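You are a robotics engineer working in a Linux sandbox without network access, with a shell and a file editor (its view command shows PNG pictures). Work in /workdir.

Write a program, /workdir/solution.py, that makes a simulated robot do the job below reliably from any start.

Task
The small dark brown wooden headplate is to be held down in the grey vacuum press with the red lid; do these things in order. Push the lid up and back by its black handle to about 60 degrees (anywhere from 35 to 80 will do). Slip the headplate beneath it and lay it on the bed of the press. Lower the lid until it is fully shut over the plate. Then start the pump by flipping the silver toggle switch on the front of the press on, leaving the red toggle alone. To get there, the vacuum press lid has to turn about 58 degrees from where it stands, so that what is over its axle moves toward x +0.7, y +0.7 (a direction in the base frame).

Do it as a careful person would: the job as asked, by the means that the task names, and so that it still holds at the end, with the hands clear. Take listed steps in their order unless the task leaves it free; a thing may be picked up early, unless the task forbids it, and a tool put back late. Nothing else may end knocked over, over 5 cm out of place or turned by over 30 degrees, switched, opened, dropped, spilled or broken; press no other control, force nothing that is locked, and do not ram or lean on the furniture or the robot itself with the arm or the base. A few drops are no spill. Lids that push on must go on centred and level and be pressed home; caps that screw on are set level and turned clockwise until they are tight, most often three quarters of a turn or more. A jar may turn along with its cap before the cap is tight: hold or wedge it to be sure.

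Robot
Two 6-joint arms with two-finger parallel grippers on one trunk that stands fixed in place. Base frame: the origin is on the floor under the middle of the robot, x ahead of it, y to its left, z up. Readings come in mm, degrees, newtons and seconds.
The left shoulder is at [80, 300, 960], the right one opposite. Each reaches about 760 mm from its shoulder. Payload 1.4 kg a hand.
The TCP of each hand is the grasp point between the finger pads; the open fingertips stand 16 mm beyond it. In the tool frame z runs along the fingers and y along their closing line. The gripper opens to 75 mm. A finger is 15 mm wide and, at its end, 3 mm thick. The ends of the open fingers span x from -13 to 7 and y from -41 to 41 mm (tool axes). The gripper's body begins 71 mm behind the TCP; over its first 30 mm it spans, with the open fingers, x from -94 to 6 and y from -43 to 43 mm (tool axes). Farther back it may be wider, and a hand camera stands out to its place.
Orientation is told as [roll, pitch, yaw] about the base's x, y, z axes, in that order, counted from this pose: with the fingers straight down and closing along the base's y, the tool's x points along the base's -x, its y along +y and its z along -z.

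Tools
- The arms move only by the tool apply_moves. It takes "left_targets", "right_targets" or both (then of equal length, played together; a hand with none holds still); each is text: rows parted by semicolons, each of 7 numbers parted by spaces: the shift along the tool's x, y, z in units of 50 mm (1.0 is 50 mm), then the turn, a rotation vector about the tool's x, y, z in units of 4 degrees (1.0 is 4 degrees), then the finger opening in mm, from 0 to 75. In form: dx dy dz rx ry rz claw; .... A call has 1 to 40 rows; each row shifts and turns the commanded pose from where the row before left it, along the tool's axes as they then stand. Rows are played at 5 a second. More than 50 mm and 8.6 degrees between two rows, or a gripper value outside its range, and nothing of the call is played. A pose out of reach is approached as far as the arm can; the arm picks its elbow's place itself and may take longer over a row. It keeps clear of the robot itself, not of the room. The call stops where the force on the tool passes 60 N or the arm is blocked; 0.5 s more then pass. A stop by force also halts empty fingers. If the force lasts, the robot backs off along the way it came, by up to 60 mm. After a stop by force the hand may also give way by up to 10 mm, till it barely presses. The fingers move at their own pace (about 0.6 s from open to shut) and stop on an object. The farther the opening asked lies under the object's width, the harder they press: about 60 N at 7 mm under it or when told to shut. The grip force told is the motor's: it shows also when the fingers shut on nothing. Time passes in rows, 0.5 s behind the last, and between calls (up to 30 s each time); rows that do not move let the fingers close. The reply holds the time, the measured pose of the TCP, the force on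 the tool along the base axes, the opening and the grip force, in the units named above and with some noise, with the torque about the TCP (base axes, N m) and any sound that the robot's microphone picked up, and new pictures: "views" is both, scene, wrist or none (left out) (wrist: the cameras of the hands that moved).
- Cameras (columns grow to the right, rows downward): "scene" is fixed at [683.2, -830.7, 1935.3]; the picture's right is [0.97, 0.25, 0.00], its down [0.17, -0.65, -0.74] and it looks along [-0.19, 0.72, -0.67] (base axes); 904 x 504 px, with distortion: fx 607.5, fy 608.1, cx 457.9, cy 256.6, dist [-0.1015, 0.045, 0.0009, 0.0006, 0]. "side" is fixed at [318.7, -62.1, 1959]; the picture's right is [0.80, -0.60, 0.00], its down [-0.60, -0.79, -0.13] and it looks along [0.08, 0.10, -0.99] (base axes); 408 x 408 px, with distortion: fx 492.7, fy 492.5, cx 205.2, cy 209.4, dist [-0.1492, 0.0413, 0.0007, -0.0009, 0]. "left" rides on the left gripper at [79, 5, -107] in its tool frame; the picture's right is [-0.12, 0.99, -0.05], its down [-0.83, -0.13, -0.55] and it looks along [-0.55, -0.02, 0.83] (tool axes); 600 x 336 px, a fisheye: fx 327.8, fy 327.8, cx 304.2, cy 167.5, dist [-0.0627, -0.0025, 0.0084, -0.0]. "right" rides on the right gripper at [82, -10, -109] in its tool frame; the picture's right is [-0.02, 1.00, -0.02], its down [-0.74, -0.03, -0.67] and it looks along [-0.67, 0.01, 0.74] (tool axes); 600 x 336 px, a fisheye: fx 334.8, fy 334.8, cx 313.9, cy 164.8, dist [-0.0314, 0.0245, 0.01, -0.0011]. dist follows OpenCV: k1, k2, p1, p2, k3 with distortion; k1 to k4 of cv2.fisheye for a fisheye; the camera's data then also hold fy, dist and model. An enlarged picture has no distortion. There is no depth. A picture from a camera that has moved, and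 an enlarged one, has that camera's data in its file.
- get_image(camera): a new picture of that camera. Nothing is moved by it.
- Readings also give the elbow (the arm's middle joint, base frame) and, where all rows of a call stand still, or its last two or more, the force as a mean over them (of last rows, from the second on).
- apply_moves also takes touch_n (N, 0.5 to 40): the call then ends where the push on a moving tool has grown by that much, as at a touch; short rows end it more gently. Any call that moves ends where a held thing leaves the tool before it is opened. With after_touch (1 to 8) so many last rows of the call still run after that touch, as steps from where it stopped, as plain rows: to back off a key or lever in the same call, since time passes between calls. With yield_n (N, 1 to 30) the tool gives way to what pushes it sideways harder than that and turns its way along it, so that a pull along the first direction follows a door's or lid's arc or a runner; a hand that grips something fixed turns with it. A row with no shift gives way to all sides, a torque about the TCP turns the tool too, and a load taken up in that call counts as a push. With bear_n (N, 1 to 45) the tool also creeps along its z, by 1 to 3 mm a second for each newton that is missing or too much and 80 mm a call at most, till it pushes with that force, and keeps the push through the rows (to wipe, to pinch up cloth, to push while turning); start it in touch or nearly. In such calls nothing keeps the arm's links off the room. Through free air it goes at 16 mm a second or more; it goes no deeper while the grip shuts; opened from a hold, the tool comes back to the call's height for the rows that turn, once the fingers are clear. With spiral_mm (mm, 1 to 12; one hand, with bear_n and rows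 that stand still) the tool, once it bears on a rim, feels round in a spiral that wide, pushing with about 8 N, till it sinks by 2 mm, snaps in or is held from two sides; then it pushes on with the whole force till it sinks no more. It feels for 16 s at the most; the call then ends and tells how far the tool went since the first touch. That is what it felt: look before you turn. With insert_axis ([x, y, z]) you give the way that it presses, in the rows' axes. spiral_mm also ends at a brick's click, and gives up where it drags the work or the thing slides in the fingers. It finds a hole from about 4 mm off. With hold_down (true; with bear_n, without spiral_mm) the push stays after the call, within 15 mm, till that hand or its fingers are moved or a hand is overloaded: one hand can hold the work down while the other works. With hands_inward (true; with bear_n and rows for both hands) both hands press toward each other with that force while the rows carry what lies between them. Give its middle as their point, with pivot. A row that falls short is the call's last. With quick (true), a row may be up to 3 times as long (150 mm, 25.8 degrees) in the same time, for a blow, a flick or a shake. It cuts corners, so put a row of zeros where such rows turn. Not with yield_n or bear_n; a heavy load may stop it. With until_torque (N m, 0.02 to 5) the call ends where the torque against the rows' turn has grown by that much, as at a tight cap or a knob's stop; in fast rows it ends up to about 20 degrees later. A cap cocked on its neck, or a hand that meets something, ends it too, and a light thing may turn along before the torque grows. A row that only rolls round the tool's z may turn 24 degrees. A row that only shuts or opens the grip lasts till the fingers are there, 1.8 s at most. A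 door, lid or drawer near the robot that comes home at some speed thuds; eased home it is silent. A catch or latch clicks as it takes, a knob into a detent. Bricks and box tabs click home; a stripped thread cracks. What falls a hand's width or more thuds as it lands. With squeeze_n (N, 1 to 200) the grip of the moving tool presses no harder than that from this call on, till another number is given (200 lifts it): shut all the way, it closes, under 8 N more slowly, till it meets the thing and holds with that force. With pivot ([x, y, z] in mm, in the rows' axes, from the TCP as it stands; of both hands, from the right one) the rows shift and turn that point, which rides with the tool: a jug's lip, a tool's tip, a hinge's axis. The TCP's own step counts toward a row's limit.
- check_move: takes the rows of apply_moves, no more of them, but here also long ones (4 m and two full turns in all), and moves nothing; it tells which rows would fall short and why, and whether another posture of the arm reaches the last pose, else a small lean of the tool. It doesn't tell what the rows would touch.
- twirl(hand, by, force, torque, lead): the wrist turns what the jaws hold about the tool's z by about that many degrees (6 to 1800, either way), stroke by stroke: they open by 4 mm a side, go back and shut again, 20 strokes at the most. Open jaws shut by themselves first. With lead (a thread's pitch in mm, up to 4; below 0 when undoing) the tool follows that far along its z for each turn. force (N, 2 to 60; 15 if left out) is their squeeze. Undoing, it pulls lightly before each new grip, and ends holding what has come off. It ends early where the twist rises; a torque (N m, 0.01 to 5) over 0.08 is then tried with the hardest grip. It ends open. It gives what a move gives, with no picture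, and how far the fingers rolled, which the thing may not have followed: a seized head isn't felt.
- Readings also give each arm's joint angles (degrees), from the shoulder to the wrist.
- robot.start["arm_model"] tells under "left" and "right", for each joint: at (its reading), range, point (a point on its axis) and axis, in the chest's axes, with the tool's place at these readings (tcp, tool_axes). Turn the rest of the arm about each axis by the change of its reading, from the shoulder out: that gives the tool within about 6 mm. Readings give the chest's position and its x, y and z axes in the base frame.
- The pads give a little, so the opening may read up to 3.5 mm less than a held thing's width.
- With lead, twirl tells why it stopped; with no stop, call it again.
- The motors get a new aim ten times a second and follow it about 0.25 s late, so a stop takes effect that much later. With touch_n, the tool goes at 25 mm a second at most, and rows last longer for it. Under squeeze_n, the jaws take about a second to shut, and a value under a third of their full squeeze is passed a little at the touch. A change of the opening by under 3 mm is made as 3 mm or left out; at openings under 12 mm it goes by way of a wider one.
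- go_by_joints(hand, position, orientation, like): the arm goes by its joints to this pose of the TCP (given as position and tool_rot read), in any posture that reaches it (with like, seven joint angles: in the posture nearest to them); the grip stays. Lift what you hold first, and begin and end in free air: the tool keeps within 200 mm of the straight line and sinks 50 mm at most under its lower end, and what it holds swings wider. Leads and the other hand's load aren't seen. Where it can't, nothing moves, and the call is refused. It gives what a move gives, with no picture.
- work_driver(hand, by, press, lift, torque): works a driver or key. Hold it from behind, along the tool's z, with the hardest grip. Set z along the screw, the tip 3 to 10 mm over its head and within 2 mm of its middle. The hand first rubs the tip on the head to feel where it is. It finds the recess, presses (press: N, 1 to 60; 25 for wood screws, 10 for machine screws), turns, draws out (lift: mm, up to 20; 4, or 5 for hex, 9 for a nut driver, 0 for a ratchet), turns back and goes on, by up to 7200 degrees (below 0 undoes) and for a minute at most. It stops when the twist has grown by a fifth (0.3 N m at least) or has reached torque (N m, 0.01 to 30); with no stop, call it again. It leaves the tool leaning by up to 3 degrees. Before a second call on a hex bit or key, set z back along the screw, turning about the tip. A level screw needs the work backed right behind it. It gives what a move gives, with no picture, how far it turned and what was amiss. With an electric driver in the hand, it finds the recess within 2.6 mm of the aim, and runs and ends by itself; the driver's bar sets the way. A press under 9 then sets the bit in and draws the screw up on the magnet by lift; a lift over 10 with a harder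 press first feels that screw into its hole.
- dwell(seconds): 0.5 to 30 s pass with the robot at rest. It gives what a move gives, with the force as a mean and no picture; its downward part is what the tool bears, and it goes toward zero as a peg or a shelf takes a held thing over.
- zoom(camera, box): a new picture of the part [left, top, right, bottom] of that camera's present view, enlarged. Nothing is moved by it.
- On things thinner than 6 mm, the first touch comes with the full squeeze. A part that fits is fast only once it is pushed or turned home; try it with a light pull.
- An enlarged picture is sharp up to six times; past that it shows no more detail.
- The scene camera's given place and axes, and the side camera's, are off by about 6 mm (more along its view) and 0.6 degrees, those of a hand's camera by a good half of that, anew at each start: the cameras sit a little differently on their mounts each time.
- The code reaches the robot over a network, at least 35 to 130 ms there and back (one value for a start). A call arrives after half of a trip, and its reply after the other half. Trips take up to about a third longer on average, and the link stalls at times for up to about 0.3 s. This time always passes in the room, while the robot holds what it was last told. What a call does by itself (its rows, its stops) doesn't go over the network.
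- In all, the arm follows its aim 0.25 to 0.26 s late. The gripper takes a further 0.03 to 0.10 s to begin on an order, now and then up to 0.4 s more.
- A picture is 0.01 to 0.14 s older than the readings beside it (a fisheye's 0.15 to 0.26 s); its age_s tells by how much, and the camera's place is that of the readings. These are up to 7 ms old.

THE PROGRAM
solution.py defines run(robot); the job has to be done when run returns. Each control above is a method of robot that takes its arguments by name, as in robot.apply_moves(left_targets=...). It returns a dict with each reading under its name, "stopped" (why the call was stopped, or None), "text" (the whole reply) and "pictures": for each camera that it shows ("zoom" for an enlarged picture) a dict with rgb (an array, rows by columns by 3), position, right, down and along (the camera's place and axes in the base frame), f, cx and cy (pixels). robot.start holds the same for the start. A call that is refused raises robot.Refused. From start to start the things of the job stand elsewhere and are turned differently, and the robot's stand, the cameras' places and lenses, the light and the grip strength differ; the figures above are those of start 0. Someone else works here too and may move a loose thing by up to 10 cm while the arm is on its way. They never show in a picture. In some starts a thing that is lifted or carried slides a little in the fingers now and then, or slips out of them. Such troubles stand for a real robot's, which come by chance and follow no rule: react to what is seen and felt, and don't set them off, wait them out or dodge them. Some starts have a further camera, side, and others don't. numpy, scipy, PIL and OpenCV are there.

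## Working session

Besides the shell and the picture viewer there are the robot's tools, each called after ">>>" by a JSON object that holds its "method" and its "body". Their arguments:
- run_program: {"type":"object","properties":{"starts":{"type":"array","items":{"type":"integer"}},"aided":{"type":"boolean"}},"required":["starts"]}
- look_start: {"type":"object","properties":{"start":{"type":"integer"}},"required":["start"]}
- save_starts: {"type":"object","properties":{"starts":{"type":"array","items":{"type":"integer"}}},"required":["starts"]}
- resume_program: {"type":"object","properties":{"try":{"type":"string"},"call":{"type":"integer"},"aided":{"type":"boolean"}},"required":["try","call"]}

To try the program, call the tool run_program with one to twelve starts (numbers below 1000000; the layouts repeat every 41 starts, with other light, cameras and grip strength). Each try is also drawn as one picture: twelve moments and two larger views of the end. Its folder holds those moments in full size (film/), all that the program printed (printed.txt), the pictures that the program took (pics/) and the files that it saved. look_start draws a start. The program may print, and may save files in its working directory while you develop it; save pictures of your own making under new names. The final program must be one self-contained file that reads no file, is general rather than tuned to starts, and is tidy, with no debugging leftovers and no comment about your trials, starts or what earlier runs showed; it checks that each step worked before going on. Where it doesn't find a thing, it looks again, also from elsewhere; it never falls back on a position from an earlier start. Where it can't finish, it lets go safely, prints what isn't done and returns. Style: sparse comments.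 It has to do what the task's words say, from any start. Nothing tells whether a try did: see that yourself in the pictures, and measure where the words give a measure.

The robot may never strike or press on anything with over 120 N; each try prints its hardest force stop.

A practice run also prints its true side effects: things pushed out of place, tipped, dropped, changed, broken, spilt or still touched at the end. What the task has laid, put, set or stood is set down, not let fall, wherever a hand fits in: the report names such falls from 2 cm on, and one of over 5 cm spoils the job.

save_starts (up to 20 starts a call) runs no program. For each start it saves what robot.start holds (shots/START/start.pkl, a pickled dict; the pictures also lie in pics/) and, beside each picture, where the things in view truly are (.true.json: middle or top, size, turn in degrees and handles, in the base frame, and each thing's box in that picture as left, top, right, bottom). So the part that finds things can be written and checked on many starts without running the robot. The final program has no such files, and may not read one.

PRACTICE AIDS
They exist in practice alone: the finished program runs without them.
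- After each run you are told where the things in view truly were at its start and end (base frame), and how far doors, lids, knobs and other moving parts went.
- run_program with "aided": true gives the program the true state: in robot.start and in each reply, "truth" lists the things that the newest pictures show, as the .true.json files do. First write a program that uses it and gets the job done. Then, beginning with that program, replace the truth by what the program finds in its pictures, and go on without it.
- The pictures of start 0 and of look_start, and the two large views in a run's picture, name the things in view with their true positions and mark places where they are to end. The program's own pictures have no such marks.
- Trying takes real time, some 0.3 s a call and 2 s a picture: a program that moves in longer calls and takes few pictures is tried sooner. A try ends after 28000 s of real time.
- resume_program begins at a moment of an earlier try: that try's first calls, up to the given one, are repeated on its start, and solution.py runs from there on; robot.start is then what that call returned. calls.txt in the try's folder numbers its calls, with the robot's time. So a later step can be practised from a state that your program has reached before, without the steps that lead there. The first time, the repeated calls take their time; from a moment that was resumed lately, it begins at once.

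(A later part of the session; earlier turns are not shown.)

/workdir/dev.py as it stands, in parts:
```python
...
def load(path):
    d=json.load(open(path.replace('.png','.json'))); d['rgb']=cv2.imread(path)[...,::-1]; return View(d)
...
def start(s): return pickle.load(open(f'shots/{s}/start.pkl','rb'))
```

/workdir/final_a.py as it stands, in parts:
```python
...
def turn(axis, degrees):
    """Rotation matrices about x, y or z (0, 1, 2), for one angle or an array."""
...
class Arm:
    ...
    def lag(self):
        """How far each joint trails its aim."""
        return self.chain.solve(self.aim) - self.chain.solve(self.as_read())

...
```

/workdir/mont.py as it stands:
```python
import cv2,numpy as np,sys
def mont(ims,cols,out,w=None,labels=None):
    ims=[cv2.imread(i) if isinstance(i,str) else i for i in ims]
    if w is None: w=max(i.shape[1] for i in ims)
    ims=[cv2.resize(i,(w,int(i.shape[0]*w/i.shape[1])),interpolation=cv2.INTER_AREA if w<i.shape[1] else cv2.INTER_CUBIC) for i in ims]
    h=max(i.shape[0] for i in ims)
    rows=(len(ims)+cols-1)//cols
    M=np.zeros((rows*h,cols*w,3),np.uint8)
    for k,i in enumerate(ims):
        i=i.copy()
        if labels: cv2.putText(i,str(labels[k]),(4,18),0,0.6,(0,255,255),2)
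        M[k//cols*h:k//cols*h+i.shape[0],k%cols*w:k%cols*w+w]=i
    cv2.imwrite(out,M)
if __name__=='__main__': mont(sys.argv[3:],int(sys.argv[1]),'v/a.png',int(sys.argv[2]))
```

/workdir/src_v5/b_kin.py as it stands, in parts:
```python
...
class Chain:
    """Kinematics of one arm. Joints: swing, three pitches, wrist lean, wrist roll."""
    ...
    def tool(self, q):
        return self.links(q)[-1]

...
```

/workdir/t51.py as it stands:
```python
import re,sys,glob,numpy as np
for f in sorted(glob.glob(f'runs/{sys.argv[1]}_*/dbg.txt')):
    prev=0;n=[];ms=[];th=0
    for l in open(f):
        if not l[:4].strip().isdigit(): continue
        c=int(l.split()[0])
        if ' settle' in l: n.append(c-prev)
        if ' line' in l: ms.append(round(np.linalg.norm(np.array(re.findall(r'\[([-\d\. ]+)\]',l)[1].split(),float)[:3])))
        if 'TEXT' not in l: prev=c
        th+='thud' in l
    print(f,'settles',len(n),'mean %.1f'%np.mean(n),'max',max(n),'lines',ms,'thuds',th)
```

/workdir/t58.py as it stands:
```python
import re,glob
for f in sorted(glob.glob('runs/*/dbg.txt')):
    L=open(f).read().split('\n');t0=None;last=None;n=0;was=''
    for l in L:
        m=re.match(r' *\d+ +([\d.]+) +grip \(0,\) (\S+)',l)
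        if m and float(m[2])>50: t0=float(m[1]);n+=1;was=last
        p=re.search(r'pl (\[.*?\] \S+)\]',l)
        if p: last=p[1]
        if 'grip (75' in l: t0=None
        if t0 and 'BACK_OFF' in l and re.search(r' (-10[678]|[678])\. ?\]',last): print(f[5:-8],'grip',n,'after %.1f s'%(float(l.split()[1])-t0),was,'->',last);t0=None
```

>>> {"method": "run_program", "body": {"starts": [30,32,37,40], "aided": true}}

```text
start 30: the program ran to its end; ended at 539 s after 291 calls; force stops 0; side effects: none; picture: runs/032_start30/film.png
truly, at the start (base frame, mm): vacuum press lid middle [633.0, -385.0, 1007.0], turned to -0.0 degrees (shut 0.0, open 95.0); walnut headplate middle [644.0, -113.0, 869.0], turned -53.0 degrees; vacuum press bed top [635.0, -385.0, 976.0], turned -94.0 degrees; vacuum press pump switch middle [498.0, -244.0, 907.0], turned to -0.0 degrees (shut 0.0, open 50.0); vacuum press vent valve middle [491.0, -324.0, 907.0], turned to -0.0 degrees (shut 0.0, open 50.0)
truly, at the end (base frame, mm): vacuum press lid middle [633.0, -385.0, 1007.0], turned to 0.0 degrees (shut 0.0, open 95.0); walnut headplate middle [640.0, -386.0, 983.0], turned -4.0 degrees; vacuum press bed top [635.0, -385.0, 976.0], turned -94.0 degrees; vacuum press pump switch middle [498.0, -244.0, 921.0], turned to 50.0 degrees (shut 0.0, open 50.0); vacuum press vent valve middle [491.0, -324.0, 907.0], turned to -0.0 degrees (shut 0.0, open 50.0); vacuum press diaphragm middle [635.0, -385.0, 992.0], slid to 8.5 (shut 0.0, open 20.0)
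truly, parts that move: vacuum press lid turns from 0 (shut) to 95 (open) degrees: -0 at the start, -0 to 51.8 on the way, 0 at the end; vacuum press pump switch turns from 0 (shut) to 50 (open) degrees: -0 at the start, -0 to 50 on the way, 50 at the end; vacuum press vent valve turns from 0 (shut) to 50 (open) degrees: -0 at the start, -0 to -0 on the way, -0 at the end; vacuum press diaphragm slides from 0 (shut) to 20 (open) mm: -0 at the start, -0 to 8.5 on the way, 8.5 at the end
Trying again: the headplate slipped.
Done: the headplate is in the shut press and the pump is on.

start 32: the program ran to its end; ended at 460 s after 245 calls; force stops 0; side effects: none; picture: runs/032_start32/film.png
truly, at the start (base frame, mm): vacuum press lid middle [624.0, -348.0, 1001.0], turned to -0.0 degrees (shut 0.0, open 95.0); walnut headplate middle [700.0, -90.0, 863.0], turned 19.0 degrees; vacuum press bed top [625.0, -348.0, 970.0], turned -87.0 degrees; vacuum press pump switch middle [472.0, -224.0, 900.0], turned to -0.0 degrees (shut 0.0, open 50.0); vacuum press vent valve middle [476.0, -304.0, 900.0], turned to -0.0 degrees (shut 0.0, open 50.0); vacuum press diaphragm middle [625.0, -348.0, 994.0], slid to -0.0 (shut 0.0, open 20.0)
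truly, at the end (base frame, mm): vacuum press lid middle [624.0, -348.0, 1001.0], turned to 0.0 degrees (shut 0.0, open 95.0); walnut headplate middle [623.0, -351.0, 976.0], turned 3.0 degrees; vacuum press bed top [625.0, -348.0, 970.0], turned -87.0 degrees; vacuum press pump switch middle [472.0, -224.0, 915.0], turned to 50.0 degrees (shut 0.0, open 50.0); vacuum press vent valve middle [476.0, -304.0, 900.0], turned to -0.0 degrees (shut 0.0, open 50.0); vacuum press diaphragm middle [625.0, -348.0, 985.0], slid to 8.8 (shut 0.0, open 20.0)
truly, parts that move: vacuum press lid turns from 0 (shut) to 95 (open) degrees: -0 at the start, -0 to 54.1 on the way, 0 at the end; vacuum press pump switch turns from 0 (shut) to 50 (open) degrees: -0 at the start, -0 to 50 on the way, 50 at the end; vacuum press vent valve turns from 0 (shut) to 50 (open) degrees: -0 at the start, -0 to -0 on the way, -0 at the end; vacuum press diaphragm slides from 0 (shut) to 20 (open) mm: -0 at the start, -0 to 8.8 on the way, 8.8 at the end
Done: the headplate is in the shut press and the pump is on.

start 37: the program ran to its end; ended at 372 s after 203 calls; force stops 0; side effects: none; picture: runs/032_start37/film.png
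truly, at the start (base frame, mm): vacuum press lid middle [569.0, -208.0, 1004.0], turned to -0.0 degrees (shut 0.0, open 95.0); walnut headplate middle [519.0, 40.0, 866.0], turned 163.0 degrees; vacuum press bed top [571.0, -208.0, 973.0], turned -85.0 degrees; vacuum press pump switch middle [413.0, -91.0, 904.0], turned to -0.0 degrees (shut 0.0, open 50.0); vacuum press vent valve middle [419.0, -170.0, 904.0], turned to -0.0 degrees (shut 0.0, open 50.0); vacuum press diaphragm middle [571.0, -208.0, 998.0], slid to -0.0 (shut 0.0, open 20.0)
truly, at the end (base frame, mm): vacuum press lid middle [569.0, -208.0, 1004.0], turned to 0.0 degrees (shut 0.0, open 95.0); walnut headplate middle [574.0, -209.0, 980.0], turned -175.0 degrees; vacuum press bed top [571.0, -208.0, 973.0], turned -85.0 degrees; vacuum press pump switch middle [413.0, -91.0, 918.0], turned to 50.0 degrees (shut 0.0, open 50.0); vacuum press vent valve middle [419.0, -170.0, 904.0], turned to -0.0 degrees (shut 0.0, open 50.0); vacuum press diaphragm middle [571.0, -208.0, 989.0], slid to 8.8 (shut 0.0, open 20.0)
truly, parts that move: vacuum press lid turns from 0 (shut) to 95 (open) degrees: -0 at the start, -0 to 55.5 on the way, 0 at the end; vacuum press pump switch turns from 0 (shut) to 50 (open) degrees: -0 at the start, -0 to 50 on the way, 50 at the end; vacuum press vent valve turns from 0 (shut) to 50 (open) degrees: -0 at the start, -0 to -0 on the way, -0 at the end; vacuum press diaphragm slides from 0 (shut) to 20 (open) mm: -0 at the start, -0 to 8.8 on the way, 8.8 at the end
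Done: the headplate is in the shut press and the pump is on.

start 40: the program ran to its end; ended at 496 s after 286 calls; force stops 0; side effects: none; picture: runs/032_start40/film.png
truly, at the start (base frame, mm): vacuum press lid middle [736.0, -166.0, 1002.0], turned to -0.0 degrees (shut 0.0, open 95.0); walnut headplate middle [673.0, 101.0, 864.0], turned -162.0 degrees; vacuum press bed top [738.0, -166.0, 971.0], turned -84.0 degrees; vacuum press pump switch middle [578.0, -51.0, 901.0], turned to -0.0 degrees (shut 0.0, open 50.0); vacuum press vent valve middle [586.0, -130.0, 901.0], turned to -0.0 degrees (shut 0.0, open 50.0); vacuum press diaphragm middle [738.0, -166.0, 995.0], slid to -0.0 (shut 0.0, open 20.0)
truly, at the end (base frame, mm): vacuum press lid middle [736.0, -166.0, 1002.0], turned to 0.0 degrees (shut 0.0, open 95.0); walnut headplate middle [727.0, -171.0, 977.0], turned -175.0 degrees; vacuum press bed top [738.0, -166.0, 971.0], turned -84.0 degrees; vacuum press pump switch middle [578.0, -51.0, 916.0], turned to 50.0 degrees (shut 0.0, open 50.0); vacuum press vent valve middle [586.0, -130.0, 901.0], turned to -0.0 degrees (shut 0.0, open 50.0)
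truly, parts that move: vacuum press lid turns from 0 (shut) to 95 (open) degrees: -0 at the start, -0 to 48.3 on the way, 0 at the end; vacuum press pump switch turns from 0 (shut) to 50 (open) degrees: -0 at the start, -0 to 50 on the way, 50 at the end; vacuum press vent valve turns from 0 (shut) to 50 (open) degrees: -0 at the start, -0 to -0 on the way, -0 at the end; vacuum press diaphragm slides from 0 (shut) to 20 (open) mm: -0 at the start, -0 to -0 on the way, -0 at the end
Done: the headplate is in the shut press and the pump is on.
```

```bash
cd /workdir && python t58.py; W=170 ./lg 032 30 0 2000 | grep -B8 -A3 "BACK_OFF" | sed 's/\[lid.*pl/pl/' | head -30; echo; W=190 ./lg 032 40 0 2000 | grep "plan\|stroke\|carry\|LOAD\|BACK" | sed 's/\[lid.*pl/pl/'
```

```text
012_start2 grip 1 after 4.6 s [-116.9  271.6 -107. ] 128 -> [-117.3  287.7 -107. ] 139
012_start2 grip 2 after 4.8 s [-117.3  287.7 -107. ] 139 -> [-120.8  293.1 -107. ] 129
013_start18 grip 2 after 2.8 s [-102.1  266.9 -108. ] 160 -> [-108.2  263.1 -108. ] 159
025_start11 grip 2 after 3.1 s [-102.5  275.2 -107. ] -7 -> [-110.1  279.9 -107. ] -13
025_start51 grip 1 after 21.7 s [  61.7  261.7 -107. ] -172 -> [ -55.5  320.1 -107. ] -154
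027_start82 grip 1 after 2.4 s [ -75.4  271.4 -107. ] 126 -> [ -80.4  282.4 -107. ] 112
028_start105 grip 1 after 2.6 s [  15.8  311.9 -107. ] 8 -> [   4.1  315.2 -107. ] 11
032_start30 grip 2 after 2.0 s [ -74.4  273.  -107. ] -18 -> [ -78.5  273.7 -107. ] -18
142 293.8 settle [-110.7 286.6 -73.7] miss [-1.2 1.3 -0.3 -0.2 -0.2 0.2]
144 294.9 look right lid 51.7/0.4 ('jump', ([-0.4, 1.1, -0.5]), ([-0.1, -0.1, -0.7, -0.8, 1.4, 2.5])) pl [-74.4 273. -107.] -18]
144 294.9 plate None (([-74.2, 274.9, -107.]), 161.4) pl [-74.4 273. -107.] -18]
149 300.4 settle [-110.8 287.2 -81.7] miss [0.5 -2.1 0.6 0.6 0.1 0.4]
150 301.4 settle [-110.8 287.2 -95.7] miss [-0.2 1. -1.1 -0.2 0.1 -0.7]
151 303.0 grip (0,) 59.3
152 305.0 TEXT ['stopped in row 4 (right hand): the held thing left the tool; ']
152 305.0 !! the headplate slipped 
152 305.0 BACK_OFF cpu 50 pl [-78.5 273.7 -107.] -18]
153 305.8 push [0. 0. 0.] at [-104.8 287.1 -52.] off [4.9 -4.4 1.6] F [5.7 7.2 0.2] 5.7 pl [-78.5 273.7 -107.] -18]
154 306.6 out [-108.8 282.7 -56.9] pl [-78.5 273.7 -107.] -18]
154 306.6 LOAD_PLATE cpu 50 pl [-78.5 273.7 -107.] -18]
--
282 519.0 push [-1.5 0. 10.8] at [-161.5 130. -59.8] off [-0.3 0. 16.7] F [0.2 3.4 -9.6] 0.0 pl [4.7 -0.5 7.] 1]
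283 520.2 push [0. 0. 0.] at [-161.9 130.4 -61.1] off [-0.4 0.4 -1.3] F [-0.8 -0.5 -0.1] 0.0 pl [4.7 -0.5 7.] 1]
284 521.6 out [-198.4 133.2 -51.6] pl [4.7 -0.5 7.] 1]
285 524.4 travel right [-275.8 11.6 -51.9] [23. 14. 161. -64. 67. -66.] pl [4.7 -0.5 7.] 1]
286 525.8 grip (75.0,) 74.9
288 526.9 look right lid 0.1/0.4 ('jump', ([0.2, -0.6, -0.2]), ([-0.2, 0.3, -0.1, -0.7, 0.3, 3.1])) pl [4.7 -0.5 7.] 1]
289 526.9 gauge 71.5 pl [4.7 -0.5 7.] 1]
289 526.9 LEAVE cpu 74 pl [4.7 -0.5 7.] 1]
289 526.9 BACK_OFF cpu 74 pl [4.7 -0.5 7.] 1]
291 538.6 travel right [-390. 55.1 104.] [-1. -31. 105. 75. -0. -0.] pl [4.7 -0.5 7.] 1]
291 538.6 END cpu 74

 8 8.6 stroke right [-0. -8. -5. 20. -90.] [48. -8. 15. 20. -90.] 10.0
 15 24.7 stroke right [-0. 0. -5. 20. -90.] [48. 0. 15. 20. -90.] 9.8
 62 106.4 LOAD_PLATE cpu 11 pl [-37.7 272.4 -107.] -168]
 67 119.2 plan (11.8, 'left', ([-37.9, 0. , 12.4]), ([0.7, 0. , -0.7]), (([-75., 292., -107.]), 13), (None,))
 73 141.8 LOAD_PLATE cpu 21 pl [-37.7 272.4 -107.] -168]
 77 151.3 plan (12.9, 'left', ([-37.9, 0. , 12.4]), ([0.7, 0. , -0.7]), (([-75., 292., -107.]), 13), (None,))
100 194.2 carry left [-115.7 283. -55.5] to [-112.7 283.6 -52.4] [-26. 45. 65. 32. -31. -33.] pl [-74.8 293.2 -68.] -168]
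117 209.8 LOAD_PLATE cpu 33 pl [-71.9 291.9 -107.] -168]
122 220.2 plan (-0.0, 'right', ([-23.2, 0. , 9.8]), ([0.9, 0. , -0.4]), None, (None,))
149 269.9 carry right [-37.5 2.2 50.8] to [-33.5 -0. 58.9] [13. 48. 47. 23. 7. 3.] pl [-15.5 1.9 42.] -180]
160 280.8 LOAD_PLATE cpu 45 pl [-11. -3.6 7.] 179]
167 292.5 stroke right [48.2 -16. 15. 20. -90.] [0. -16. 10. 20. -90.] 12.1
284 483.0 BACK_OFF cpu 56 pl [-11. -3.6 6.] 179]
```

View /workdir/runs/031_start40/film.png

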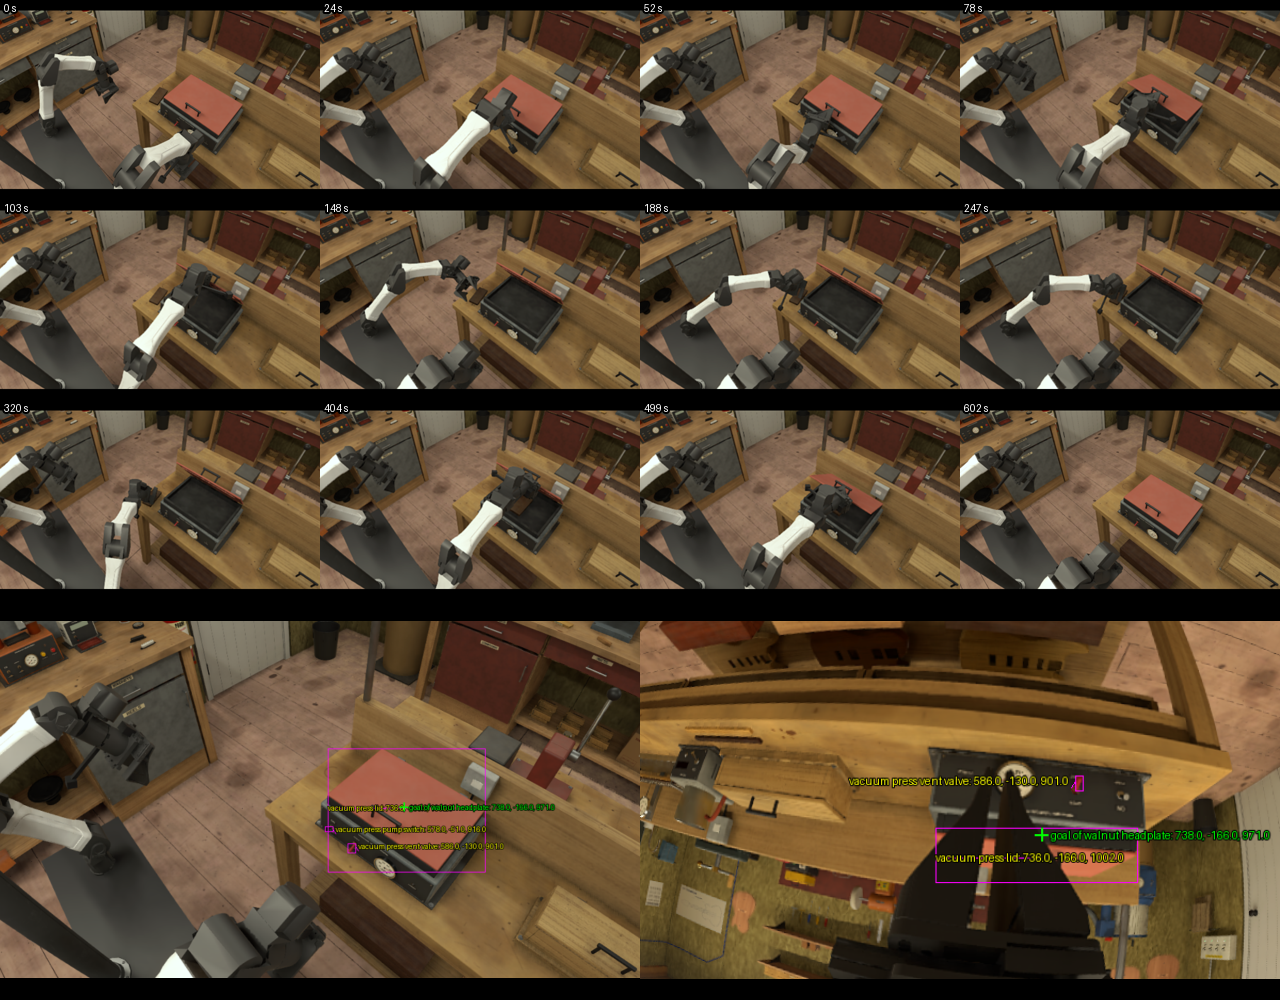

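```bash
cd /workdir && sed -n 148,154p runs/032_start30/calls.txt && cat > solution.py <<'E'
import numpy as np
from scipy.spatial.transform import Rotation
def run(robot):
    r=robot.start
    R=Rotation.from_euler("xyz",r['right_tool_rot'],degrees=True).as_matrix()@np.diag([-1.,1,-1])
    def show(r):
        p=[t for t in r.get('truth',[]) if t['name']=='walnut headplate']
        print(r['clock'],r['right_position'],r['right_finger_gap'],r['right_grasp_force'],r['right_ft_force'],r.get('stopped'),p and (p[0]['centre'],p[0]['tilt']))
    show(r)
    robot.zoom(camera='right',box=[150,60,480,300])
    d=R.T@[0,0,6]/50
    for k in range(10):
        r=robot.apply_moves(right_targets="%f %f %f 0 0 0 0"%tuple(d),views='wrist');show(r)
E
```

```text
148 299.4 s apply_moves
149 300.4 s apply_moves
150 301.4 s apply_moves
151 303.0 s apply_moves
152 305.0 s apply_moves
153 305.8 s apply_moves
154 306.6 s apply_moves
```

>>> {"method": "resume_program", "body": {"try": "032_start30", "call": 151, "aided": true}}

```text
start 30: the program ran to its end; ended at 311 s after 11 calls; force stops 0; side effects: none; picture: runs/033_start30/film.png
truly, at the start (base frame, mm): vacuum press lid middle [633.0, -385.0, 1007.0], turned to -0.0 degrees (shut 0.0, open 95.0); walnut headplate middle [644.0, -113.0, 869.0], turned -53.0 degrees; vacuum press bed top [635.0, -385.0, 976.0], turned -94.0 degrees; vacuum press pump switch middle [498.0, -244.0, 907.0], turned to -0.0 degrees (shut 0.0, open 50.0); vacuum press vent valve middle [491.0, -324.0, 907.0], turned to -0.0 degrees (shut 0.0, open 50.0)
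truly, at the end (base frame, mm): vacuum press lid middle [683.0, -389.0, 1104.0], turned to 51.8 degrees (shut 0.0, open 95.0); walnut headplate middle [578.0, -108.0, 869.0], turned -22.0 degrees; vacuum press bed top [635.0, -385.0, 976.0], turned -94.0 degrees; vacuum press pump switch middle [498.0, -244.0, 907.0], turned to -0.0 degrees (shut 0.0, open 50.0); vacuum press vent valve middle [491.0, -324.0, 907.0], turned to -0.0 degrees (shut 0.0, open 50.0); vacuum press diaphragm middle [679.0, -388.0, 1099.0], slid to -0.0 (shut 0.0, open 20.0)
truly, parts that move: vacuum press lid turns from 0 (shut) to 95 (open) degrees: -0 at the start, -0 to 51.8 on the way, 51.8 at the end; vacuum press pump switch turns from 0 (shut) to 50 (open) degrees: -0 at the start, -0 to -0 on the way, -0 at the end; vacuum press vent valve turns from 0 (shut) to 50 (open) degrees: -0 at the start, -0 to -0 on the way, -0 at the end; vacuum press diaphragm slides from 0 (shut) to 20 (open) mm: -0 at the start, -0 to -0 on the way, -0 at the end
303.0 [548.8, -94.1, 873.6] 59.3 35.3 [-3.1, -1.9, 0.2] None ([583.0, -107.0, 869.0], 0)
303.9 [549.3, -95.2, 873.9] 59.3 35.7 [-2.2, -2.0, -0.9] None ([583.0, -107.0, 869.0], 0)
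304.7 [548.0, -94.2, 874.9] 59.3 35.7 [-5.3, -4.8, -2.3] None ([582.0, -107.0, 870.0], 1)
305.5 [546.8, -96.2, 876.9] 59.3 35.5 [0.3, -1.1, -3.0] None ([580.0, -108.0, 871.0], 2)
306.3 [545.5, -96.6, 878.5] 59.3 34.3 [-0.9, -0.5, -3.6] None ([579.0, -109.0, 870.0], 2)
307.1 [546.3, -97.5, 884.5] 59.3 34.9 [2.6, 1.6, -4.1] None ([579.0, -109.0, 876.0], 2)
307.9 [546.0, -95.4, 893.4] 60.3 0.0 [1.7, 1.2, -2.6] None ([578.0, -109.0, 869.0], 0)
308.9 [549.1, -95.4, 897.2] 35.6 0.1 [-0.6, -0.2, 0.8] stopped in row 1 (right hand): the held thing left the tool; the commanded pose is now the measured one ([578.0, -108.0, 869.0], 0)
309.8 [547.6, -96.8, 898.2] 6.2 0.0 [3.2, 2.8, -1.3] None ([578.0, -108.0, 869.0], 0)
310.6 [547.8, -95.9, 900.7] 0.0 22.1 [-1.2, -2.6, -2.7] None ([578.0, -108.0, 869.0], 0)
311.4 [548.1, -96.3, 904.6] 0.0 22.5 [2.3, 2.5, -2.0] None ([578.0, -108.0, 869.0], 0)
```

```bash
cd /workdir && ./mk z_dbg && sed -n 132,156p runs/030_start32/calls.txt | tr '\n' ';'; echo; ls runs/030_start32/film; sed -n 76,135p runs/031_start40/calls.txt | sed 's/apply_moves/m/; s/ s / /' | tr '\n' ';'; ls runs/031_start40/pics/*left.png | xargs -n1 basename | tr '\n' ' '; python mont.py 2 640 runs/030_start32/film/$(ls runs/030_start32/film | sed -n 9p) runs/030_start32/pics/158_right.png runs/030_start32/pics/182_right.png runs/030_start32/pics/185_right.png
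```

```text
132 327.4 s apply_moves;133 328.3 s apply_moves;134 329.1 s apply_moves;135 330.0 s apply_moves;136 330.8 s apply_moves;137 331.8 s apply_moves;138 332.7 s apply_moves;139 333.6 s apply_moves;140 334.4 s apply_moves;141 334.5 s zoom;142 335.0 s zoom;143 344.2 s apply_moves;144 349.1 s apply_moves;145 349.2 s zoom;146 377.3 s apply_moves;147 383.1 s apply_moves;148 383.9 s apply_moves;149 384.9 s apply_moves;150 385.8 s apply_moves;151 386.9 s dwell;152 387.1 s get_image;153 388.3 s apply_moves;154 389.4 s dwell;155 389.6 s get_image;156 390.9 s apply_moves;
00_0s.png
01_24s.png
02_55s.png
03_73s.png
04_98s.png
05_129s.png
06_228s.png
07_285s.png
08_377s.png
09_446s.png
10_556s.png
11_654s.png
76 149.6 zoom;77 150.0 zoom;78 159.0 m;79 161.2 m;80 161.2 zoom;81 177.8 m;82 180.8 m;83 181.6 m;84 182.4 m;85 183.2 m;86 183.9 m;87 184.7 m;88 185.4 m;89 186.2 m;90 187.1 m;91 187.9 m;92 189.0 dwell;93 189.0 get_image;94 190.7 m;95 191.4 m;96 192.2 m;97 193.2 dwell;98 193.3 get_image;99 195.3 m;100 196.0 m;101 196.8 m;102 197.6 m;103 198.3 m;104 199.1 m;105 199.9 m;106 200.7 m;107 201.5 m;108 202.2 m;109 203.2 m;110 204.7 m;111 204.8 zoom;112 205.1 zoom;113 214.2 m;114 217.2 m;115 217.2 zoom;116 233.8 m;117 236.7 m;118 237.5 m;119 238.2 m;120 239.0 m;121 239.9 m;122 240.7 m;123 241.5 m;124 242.2 m;125 243.0 m;126 243.9 m;127 245.0 dwell;128 245.1 get_image;129 246.5 m;130 247.6 dwell;131 247.6 get_image;132 249.5 m;133 250.2 m;134 251.0 m;135 251.9 m;000_left.png 090_left.png 094_left.png 115_left.png 120_left.png 153_left.png 157_left.png 171_left.png 175_left.png 382_left.png 385_left.png 412_left.png 
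```

View /workdir/v/a.png

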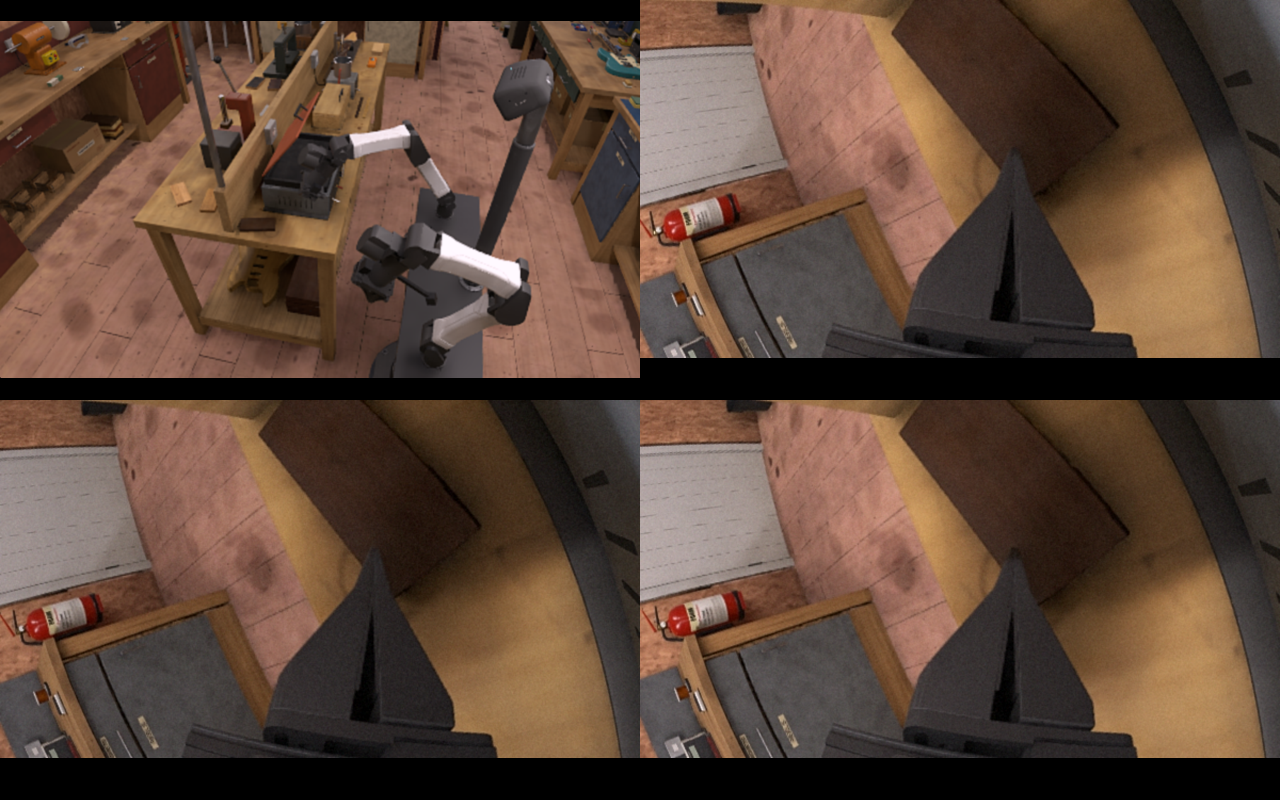

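```bash
cd /workdir && cat > solution.py <<'E'
def run(robot):
    r=robot.start
    for h in('left','right'): print(h,r[h+'_position'],r[h+'_joint angles'],r[h+'_ft_force'],r[h+'_finger_gap'])
    print([(t['centre'],t['yaw']) for t in r.get('truth',[]) if t['name']=='walnut headplate'])
E
python - <<'E'
import pickle
s=pickle.load(open('/workdir/shots/0/start.pkl','rb'))
for h in('left','right'): print(s['arm_model'][h]['range'])
E
```

```text
[[-148.0, 173.0], [-88.0, 118.0], [0.0, 0.0], [2.0, 175.0], [-88.0, 88.0], [2.0, 178.0], [-118.0, 118.0]]
[[-148.0, 173.0], [-88.0, 118.0], [0.0, 0.0], [2.0, 175.0], [-88.0, 88.0], [2.0, 178.0], [-118.0, 118.0]]
```

>>> {"method": "resume_program", "body": {"try": "031_start40", "call": 107, "aided": true}}

```text
start 40: the program ran to its end; ended at 201 s after 0 calls; force stops 0; side effects: none; picture: runs/034_start40/film.png
truly, at the start (base frame, mm): vacuum press lid middle [736.0, -166.0, 1002.0], turned to -0.0 degrees (shut 0.0, open 95.0); walnut headplate middle [673.0, 101.0, 864.0], turned -162.0 degrees; vacuum press bed top [738.0, -166.0, 971.0], turned -84.0 degrees; vacuum press pump switch middle [578.0, -51.0, 901.0], turned to -0.0 degrees (shut 0.0, open 50.0); vacuum press vent valve middle [586.0, -130.0, 901.0], turned to -0.0 degrees (shut 0.0, open 50.0); vacuum press diaphragm middle [738.0, -166.0, 995.0], slid to -0.0 (shut 0.0, open 20.0)
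truly, at the end (base frame, mm): vacuum press lid middle [779.0, -162.0, 1093.0], turned to 47.6 degrees (shut 0.0, open 95.0); walnut headplate middle [673.0, 101.0, 864.0], turned -162.0 degrees; vacuum press bed top [738.0, -166.0, 971.0], turned -84.0 degrees; vacuum press pump switch middle [578.0, -51.0, 901.0], turned to -0.0 degrees (shut 0.0, open 50.0); vacuum press vent valve middle [586.0, -130.0, 901.0], turned to -0.0 degrees (shut 0.0, open 50.0); vacuum press diaphragm middle [776.0, -162.0, 1088.0], slid to -0.0 (shut 0.0, open 20.0)
truly, parts that move: vacuum press lid turns from 0 (shut) to 95 (open) degrees: -0 at the start, -0 to 47.6 on the way, 47.6 at the end; vacuum press pump switch turns from 0 (shut) to 50 (open) degrees: -0 at the start, -0 to -0 on the way, -0 at the end; vacuum press vent valve turns from 0 (shut) to 50 (open) degrees: -0 at the start, -0 to -0 on the way, -0 at the end; vacuum press diaphragm slides from 0 (shut) to 20 (open) mm: -0 at the start, -0 to -0 on the way, -0 at the end
left [645.6, 99.1, 887.1] [24.6, 61.7, 0.0, 40.4, 40.2, 119.5, 32.8] [4.0, -2.5, -0.6] 74.9
right [252.4, -299.3, 1087.7] [-1.7, -30.1, 0.0, 103.5, 75.3, 88.3, 2.0] [1.9, 0.8, 3.8] 6.2
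[([673.0, 101.0, 864.0], -162.0)]
```

>>> {"method": "resume_program", "body": {"try": "030_start32", "call": 139, "aided": true}}

```text
start 32: the program ran to its end; ended at 334 s after 0 calls; force stops 0; side effects: none; picture: runs/035_start32/film.png
truly, at the start (base frame, mm): vacuum press lid middle [624.0, -348.0, 1001.0], turned to -0.0 degrees (shut 0.0, open 95.0); walnut headplate middle [700.0, -90.0, 863.0], turned 19.0 degrees; vacuum press bed top [625.0, -348.0, 970.0], turned -87.0 degrees; vacuum press pump switch middle [472.0, -224.0, 900.0], turned to -0.0 degrees (shut 0.0, open 50.0); vacuum press vent valve middle [476.0, -304.0, 900.0], turned to -0.0 degrees (shut 0.0, open 50.0); vacuum press diaphragm middle [625.0, -348.0, 994.0], slid to -0.0 (shut 0.0, open 20.0)
truly, at the end (base frame, mm): vacuum press lid middle [676.0, -346.0, 1100.0], turned to 53.1 degrees (shut 0.0, open 95.0); walnut headplate middle [733.0, -67.0, 863.0], turned 17.0 degrees; vacuum press bed top [625.0, -348.0, 970.0], turned -87.0 degrees; vacuum press pump switch middle [472.0, -224.0, 900.0], turned to -0.0 degrees (shut 0.0, open 50.0); maple headplate middle [965.0, -147.0, 863.0], turned 102.0 degrees; vacuum press vent valve middle [476.0, -304.0, 900.0], turned to -0.0 degrees (shut 0.0, open 50.0); vacuum press diaphragm middle [672.0, -346.0, 1095.0], slid to -0.0 (shut 0.0, open 20.0); alder headplate middle [1106.0, -150.0, 863.0], turned 134.0 degrees
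truly, parts that move: vacuum press lid turns from 0 (shut) to 95 (open) degrees: -0 at the start, -0 to 53.9 on the way, 53.1 at the end; vacuum press pump switch turns from 0 (shut) to 50 (open) degrees: -0 at the start, -0 to -0 on the way, -0 at the end; vacuum press vent valve turns from 0 (shut) to 50 (open) degrees: -0 at the start, -0 to -0 on the way, -0 at the end; vacuum press diaphragm slides from 0 (shut) to 20 (open) mm: -0 at the start, -0 to -0 on the way, -0 at the end
left [252.6, 299.8, 1094.7] [1.6, -31.8, 0.0, 103.4, 74.3, 92.4, 2.5] [1.5, -1.5, 2.1] 0.0
right [681.3, -77.1, 912.5] [24.3, 70.3, 0.0, 21.3, 55.5, 94.3, -112.8] [-7.9, -4.8, 0.8] 0.0
[([733.0, -67.0, 863.0], 17.0)]
```

```bash
cd /workdir && ./mk z_dbg; python t51.py 032; W=150 ./lg 032 40 77 32 | sed 's/\[lid.*pl/pl/' | grep -v look; cat lq; ./lq 032 40 78 99
```

```text
runs/032_start30/dbg.txt settles 27 mean 2.2 max 5 lines [1, 3, 5, 2] thuds 1
runs/032_start32/dbg.txt settles 19 mean 2.5 max 8 lines [5, 1, 4, 1] thuds 1
runs/032_start37/dbg.txt settles 16 mean 1.9 max 4 lines [1, 5, 1] thuds 0
runs/032_start40/dbg.txt settles 29 mean 2.2 max 7 lines [2, 6, 7, 3, 9, 2] thuds 1
 77 151.3 plate True (([-38.8, 271.9, -107.]), 12.9) pl [-37.7 272.4 -107.] -168]
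 77 151.3 plan (12.9, 'left', ([-37.9, 0. , 12.4]), ([0.7, 0. , -0.7]), (([-75., 292., -107.]), 13), (None,))
 79 171.4 travel left [-76. 262. -50.5] [-26. 62. 34. 46. -31. -34.] pl [-37.7 272.4 -107.] -168]
 82 173.7 settle [-75.8 263.4 -50.6] miss [-1.9 -0.7 -2. 0.4 -0.2 0.1]
 84 174.7 plate None (([-39. , 273.5, -107.]), 12.6) pl [-37.7 272.4 -107.] -168]
 86 177.2 settle [-76.1 265.2 -72.6] miss [0.9 -0.1 0.1 0. 0.1 0.2]
 88 178.2 plate None (([-38.7, 274.3, -107.]), 12.8) pl [-37.7 272.4 -107.] -168]
 90 181.2 settle [-75.7 265.9 -80.6] miss [-0.7 -0.3 0.7 -0. -0.2 -0.3]
 92 182.9 settle [-75.7 265.9 -94.6] miss [0.9 1.1 -0. 0. 0.3 0.3]
 93 184.3 grip (0,) 59.3
 94 186.0 out [-76.1 264.3 -59.] pl [-38.5 274.5 -72.] -168]
 96 187.8 settle [-75.7 265.9 -50.6] miss [-1.1 -0.1 -1.3 0.1 -0.4 -0.3]
 99 189.9 load [0. -0. 0.8 0.1 -0.2 0.] [-38.2 274.3 -58.4] pl [-37.4 275.4 -60.] -167]
100 194.2 carry left [-115.7 283. -55.5] to [-112.7 283.6 -52.4] [-26. 45. 65. 32. -31. -33.] pl [-74.8 293.2 -68.] -168]
103 196.4 load [0. 0. 0. 0. 0. 0.] [-78.1 291.4 -66.2] pl [-74.8 293.2 -68.] -168]
107 199.5 settle [-112.7 283.6 -52.4] miss [-0.7 -2.4 -1. 0.3 0.1 0.]
112 203.8 settle [-112.7 283.6 -86.4] miss [-2.2 -0.3 0.1 0.4 -0.5 -0.5]
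113 205.1 line [-112.7 283.6 -99.4] miss [-4.2 -1.5 -3.5 0.3 -0.7 0.] pl [-71.9 291.9 -106.] -168]
114 205.9 push [-0. -0. -2.] at [-112.6 282.4 -95.6] off [0.1 -1.2 3.8] F [-1. -0.4 3.4] 59.3 pl [-71.9 291.9 -107.] -168]
115 206.8 push [0. 0. 0.] at [-112.2 282.1 -94.7] off [0.4 -0.2 0.9] F [-4.2 3.1 -1.6] 59.3 pl [-71.9 291.9 -107.] -168]
116 208.4 grip (75.0,) 74.9
117 209.8 out [-113.2 282.1 -58.1] pl [-71.9 291.9 -107.] -168]
117 209.8 LOAD_PLATE cpu 33 pl [-71.9 291.9 -107.] -168]
121 220.2 travel left [-444.5 510.3 113.7] [0. -30. 105. 75. 0. 0.] pl [-71.9 291.9 -107.] -168]
122 220.2 plate True (([-73.6, 291.2, -107.]), 12.5) pl [-71.9 291.9 -107.] -168]
122 220.2 plan (-0.0, 'right', ([-23.2, 0. , 9.8]), ([0.9, 0. , -0.4]), None, (None,))
#!/bin/bash
awk -v a=$3 -v b=$4 '$1>=a && $1<=b' runs/$1_start$2/lag.txt | awk '{printf "%s q",$1; for(i=5;i<=10;i++)printf " %.1f",$i; printf " | lag"; for(i=11;i<=16;i++)printf " %.1f",$i; print ""}'
79 q -26.0 65.1 25.9 52.9 -30.2 -33.8 | lag -0.1 -0.4 2.1 -2.2 -0.4 -0.1
80 q -25.6 64.4 29.0 50.6 -30.2 -33.1 | lag 0.1 -2.0 2.2 -1.7 -0.4 0.3
81 q -26.1 62.9 30.4 50.2 -30.5 -33.9 | lag -0.1 -1.3 0.8 -0.8 -0.1 0.0
82 q -25.8 63.5 29.1 50.5 -30.0 -33.1 | lag 0.3 0.5 -0.6 -0.1 0.3 0.4
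85 q -25.4 63.7 35.0 44.2 -30.0 -32.8 | lag 0.3 0.7 0.2 -0.3 0.2 0.3
86 q -25.4 63.6 35.5 44.4 -30.0 -32.7 | lag 0.2 0.9 -0.3 0.6 -0.2 -0.1
89 q -25.1 63.9 36.4 42.9 -30.0 -32.9 | lag 0.3 -0.2 0.9 -0.8 -0.0 0.2
90 q -25.1 63.7 37.2 42.4 -30.1 -32.9 | lag 0.3 -0.7 1.2 -0.7 0.3 0.6
91 q -25.1 63.0 42.1 38.8 -29.9 -32.5 | lag 0.3 -0.1 -0.2 -0.2 0.4 0.4
92 q -25.0 63.5 40.9 39.3 -29.7 -32.4 | lag 0.2 1.3 -1.3 0.4 0.1 -0.3
94 q -25.4 66.5 25.9 52.5 -29.9 -33.1 | lag 0.1 -1.2 2.4 -2.0 -0.5 -0.0
95 q -25.1 64.1 30.3 49.7 -30.0 -32.8 | lag 0.3 -2.5 2.4 -2.5 -0.6 0.2
96 q -25.3 63.3 30.9 48.9 -30.2 -33.0 | lag -0.1 -2.0 1.8 -1.8 -0.5 -0.2
```

```bash
cd /workdir && cat > solution.py <<'E'
def run(robot):
    r=robot.start
    for h in('left',): print(h,r[h+'_position'],r[h+'_joint angles'],r[h+'_ft_force'],r['text'][-300:])
E
```

```text
(no output)
```

>>> {"method": "resume_program", "body": {"try": "031_start40", "call": 105}}

```text
start 40: the program ran to its end; ended at 200 s after 0 calls; force stops 0; side effects: none; picture: runs/036_start40/film.png
truly, at the start (base frame, mm): vacuum press lid middle [736.0, -166.0, 1002.0], turned to -0.0 degrees (shut 0.0, open 95.0); walnut headplate middle [673.0, 101.0, 864.0], turned -162.0 degrees; vacuum press bed top [738.0, -166.0, 971.0], turned -84.0 degrees; vacuum press pump switch middle [578.0, -51.0, 901.0], turned to -0.0 degrees (shut 0.0, open 50.0); vacuum press vent valve middle [586.0, -130.0, 901.0], turned to -0.0 degrees (shut 0.0, open 50.0); vacuum press diaphragm middle [738.0, -166.0, 995.0], slid to -0.0 (shut 0.0, open 20.0)
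truly, at the end (base frame, mm): vacuum press lid middle [779.0, -162.0, 1093.0], turned to 47.6 degrees (shut 0.0, open 95.0); walnut headplate middle [673.0, 101.0, 864.0], turned -162.0 degrees; vacuum press bed top [738.0, -166.0, 971.0], turned -84.0 degrees; vacuum press pump switch middle [578.0, -51.0, 901.0], turned to -0.0 degrees (shut 0.0, open 50.0); vacuum press vent valve middle [586.0, -130.0, 901.0], turned to -0.0 degrees (shut 0.0, open 50.0); vacuum press diaphragm middle [776.0, -162.0, 1088.0], slid to -0.0 (shut 0.0, open 20.0)
truly, parts that move: vacuum press lid turns from 0 (shut) to 95 (open) degrees: -0 at the start, -0 to 47.6 on the way, 47.6 at the end; vacuum press pump switch turns from 0 (shut) to 50 (open) degrees: -0 at the start, -0 to -0 on the way, -0 at the end; vacuum press vent valve turns from 0 (shut) to 50 (open) degrees: -0 at the start, -0 to -0 on the way, -0 at the end; vacuum press diaphragm slides from 0 (shut) to 20 (open) mm: -0 at the start, -0 to -0 on the way, -0 at the end
left [643.4, 100.5, 878.9] [24.6, 62.0, 0.0, 41.3, 39.9, 119.5, 32.5] [-6.2, 2.4, -1.0] _finger_gap: 6.2
right_grasp_force: 0.0
right_joint angles: [-1.7, -30.1, 0.0, 103.5, 75.3, 88.3, 2.0]
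right_elbow: [-51.9, -297.0, 1187.8]
left joints allow a turn about the tool's z of: [150.0, -80.0]
chest position: [0.0, 0.0, 959.9]
chest axes: [[1.0, 0.0, 0.0], [0.0, 1.0, 0.0], [0.0, 0.0, 1.0]]
```

>>> {"method": "resume_program", "body": {"try": "031_start40", "call": 106}}

```text
start 40: the program ran to its end; ended at 201 s after 0 calls; force stops 0; side effects: none; picture: runs/037_start40/film.png
truly, at the start (base frame, mm): vacuum press lid middle [736.0, -166.0, 1002.0], turned to -0.0 degrees (shut 0.0, open 95.0); walnut headplate middle [673.0, 101.0, 864.0], turned -162.0 degrees; vacuum press bed top [738.0, -166.0, 971.0], turned -84.0 degrees; vacuum press pump switch middle [578.0, -51.0, 901.0], turned to -0.0 degrees (shut 0.0, open 50.0); vacuum press vent valve middle [586.0, -130.0, 901.0], turned to -0.0 degrees (shut 0.0, open 50.0); vacuum press diaphragm middle [738.0, -166.0, 995.0], slid to -0.0 (shut 0.0, open 20.0)
truly, at the end (base frame, mm): vacuum press lid middle [779.0, -162.0, 1093.0], turned to 47.6 degrees (shut 0.0, open 95.0); walnut headplate middle [673.0, 101.0, 864.0], turned -162.0 degrees; vacuum press bed top [738.0, -166.0, 971.0], turned -84.0 degrees; vacuum press pump switch middle [578.0, -51.0, 901.0], turned to -0.0 degrees (shut 0.0, open 50.0); vacuum press vent valve middle [586.0, -130.0, 901.0], turned to -0.0 degrees (shut 0.0, open 50.0); vacuum press diaphragm middle [776.0, -162.0, 1088.0], slid to -0.0 (shut 0.0, open 20.0)
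truly, parts that move: vacuum press lid turns from 0 (shut) to 95 (open) degrees: -0 at the start, -0 to 47.6 on the way, 47.6 at the end; vacuum press pump switch turns from 0 (shut) to 50 (open) degrees: -0 at the start, -0 to -0 on the way, -0 at the end; vacuum press vent valve turns from 0 (shut) to 50 (open) degrees: -0 at the start, -0 to -0 on the way, -0 at the end; vacuum press diaphragm slides from 0 (shut) to 20 (open) mm: -0 at the start, -0 to -0 on the way, -0 at the end
left [641.3, 98.2, 878.4] [24.9, 62.0, 0.0, 41.2, 40.4, 119.6, 32.6] [-4.6, 2.6, -1.7] _finger_gap: 6.2
right_grasp_force: 0.0
right_joint angles: [-1.7, -30.1, 0.0, 103.5, 75.3, 88.3, 2.0]
right_elbow: [-51.9, -297.0, 1187.8]
left joints allow a turn about the tool's z of: [150.0, -80.0]
chest position: [0.0, 0.0, 959.9]
chest axes: [[1.0, 0.0, 0.0], [0.0, 1.0, 0.0], [0.0, 0.0, 1.0]]
```

```bash
cd /workdir && ./mk z_dbg; cat > t61.py <<'E'
import glob,numpy as np,pickle,sys,itertools
sys.path.insert(0,'src')
from b_kin import *
np.set_printoptions(precision=1,suppress=True,linewidth=200)
s=pickle.load(open('shots/0/start.pkl','rb'));ch=Chain(s['arm_model']['left'],np.array(s['chest position']))
tot=0;n=0
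for f in sorted(sum([glob.glob('runs/%s_*/lag.txt'%r) for r in sys.argv[1:]],[])):
    R=[l.split() for l in open(f)]
    groups=[];cur=[]
    for a,r in zip(R,R[1:]):
        if r[2]=='settle': cur=(cur or [a])+[r]
        else:
            if cur: groups.append(cur)
            cur=[]
    tot+=len(groups)
    for g in groups:
        if len(g)>=7:
            n+=1
            A=np.array([r[4:] for r in g],float);p=ch.tool(A[:,:6])[:,:3,3];d=(p-p[-1])@turn(2,A[0,0])
            print(f[5:-8],g[0][0],g[0][3],'elbow %.0f'%A[0,2],'r',d[:,0].round().astype(int),'t',d[:,1].round().astype(int),'z',d[:,2].round().astype(int))
print(n,tot)
E
python t61.py 025 027 028 032
```

```text
025_start45 69 0 elbow 32 r [-3  4 -3  1  2 -3  0] t [-1  0 -1  1 -1  0  0] z [ -5   1 -12   2   2  -9   0]
025_start45 127 0 elbow 47 r [-1 -1 -1 -1 -4 -1  0  0] t [0 0 0 0 1 0 1 0] z [ 2 -5 -4 -3 -2  2  2  0]
025_start45 196 0 elbow 42 r [0 2 3 2 2 0 0] t [-5  1 -5  0 -2 -2  0] z [ 8 -4  2 -6 -3  3  0]
025_start51 108 0 elbow 34 r [-10  -3   0   1  -1   4   0] t [ 5  0  1  1  2 -3  0] z [ 0 -3 -1  7  0 11  0]
025_start51 136 1 elbow 18 r [ -3  -7  -4  -6   0 -12  -1 -10   0] t [ 0  0  1 -2  1 -1  2  1  0] z [-17 -29 -14 -32  -3 -41  -6 -48   0]
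027_start45 79 0 elbow 51 r [ 3  0 -4  4 -1 -3  0  3  0] t [2 2 0 3 1 3 0 3 0] z [ 5 -1 -1 13 -3 -3  8 11  0]
027_start45 134 0 elbow 56 r [ 1 -1  1  2  3 -2 -1  0] t [2 0 3 0 3 0 3 0] z [ 0 -2  1  4  2 -7 -5  0]
028_start100 91 0 elbow 27 r [-3 -2  1 -4 -2 -1  0] t [-4 -3  0 -7 -2 -4  0] z [-12   4   4 -10   7  -6   0]
028_start100 100 0 elbow 20 r [ 3 -4  5 -3  4  3  0  0] t [ 1 -5  2 -4  2  0 -2  0] z [  6  -7  20 -13  15  10  -2   0]
028_start100 129 1 elbow 93 r [ 0  0 -1 -1  0  0  0] t [ 0  0  0  2 -1  2  0] z [2 1 1 1 1 1 0]
028_start105 87 0 elbow 45 r [ 2 -3  1  1 -2  2 -4  0  0] t [-2 -1  0 -1  1 -1  0  1  0] z [ 3 -5  1 -4  1  2 -9  4  0]
028_start105 249 0 elbow 51 r [0 2 1 2 0 1 0] t [-1 -1  1 -2  0 -1  0] z [ 5 -4 -7  2 -3  3  0]
028_start106 138 0 elbow 43 r [-4  1  0  2  2 -1  0  0] t [ 0  2  0  2 -1  3  2  0] z [12  0 -1 -2 -6  1  4  0]
032_start32 25 0 elbow 149 r [-1  0 -1  1 -1  1  0] t [1 4 0 4 1 5 0] z [-3  1  1 -2  3 -3  0]
032_start32 123 0 elbow 39 r [-1  1  1  2  2  0  1  0] t [ 3  0  2  0  2 -1  3  0] z [-4  4  6  6  7  0 -3  0]
032_start40 177 0 elbow 39 r [2 4 4 3 3 2 0] t [-1  1 -1  2 -2  1  0] z [-3 -3 -4 -4 -4  1  0]
16 233
```

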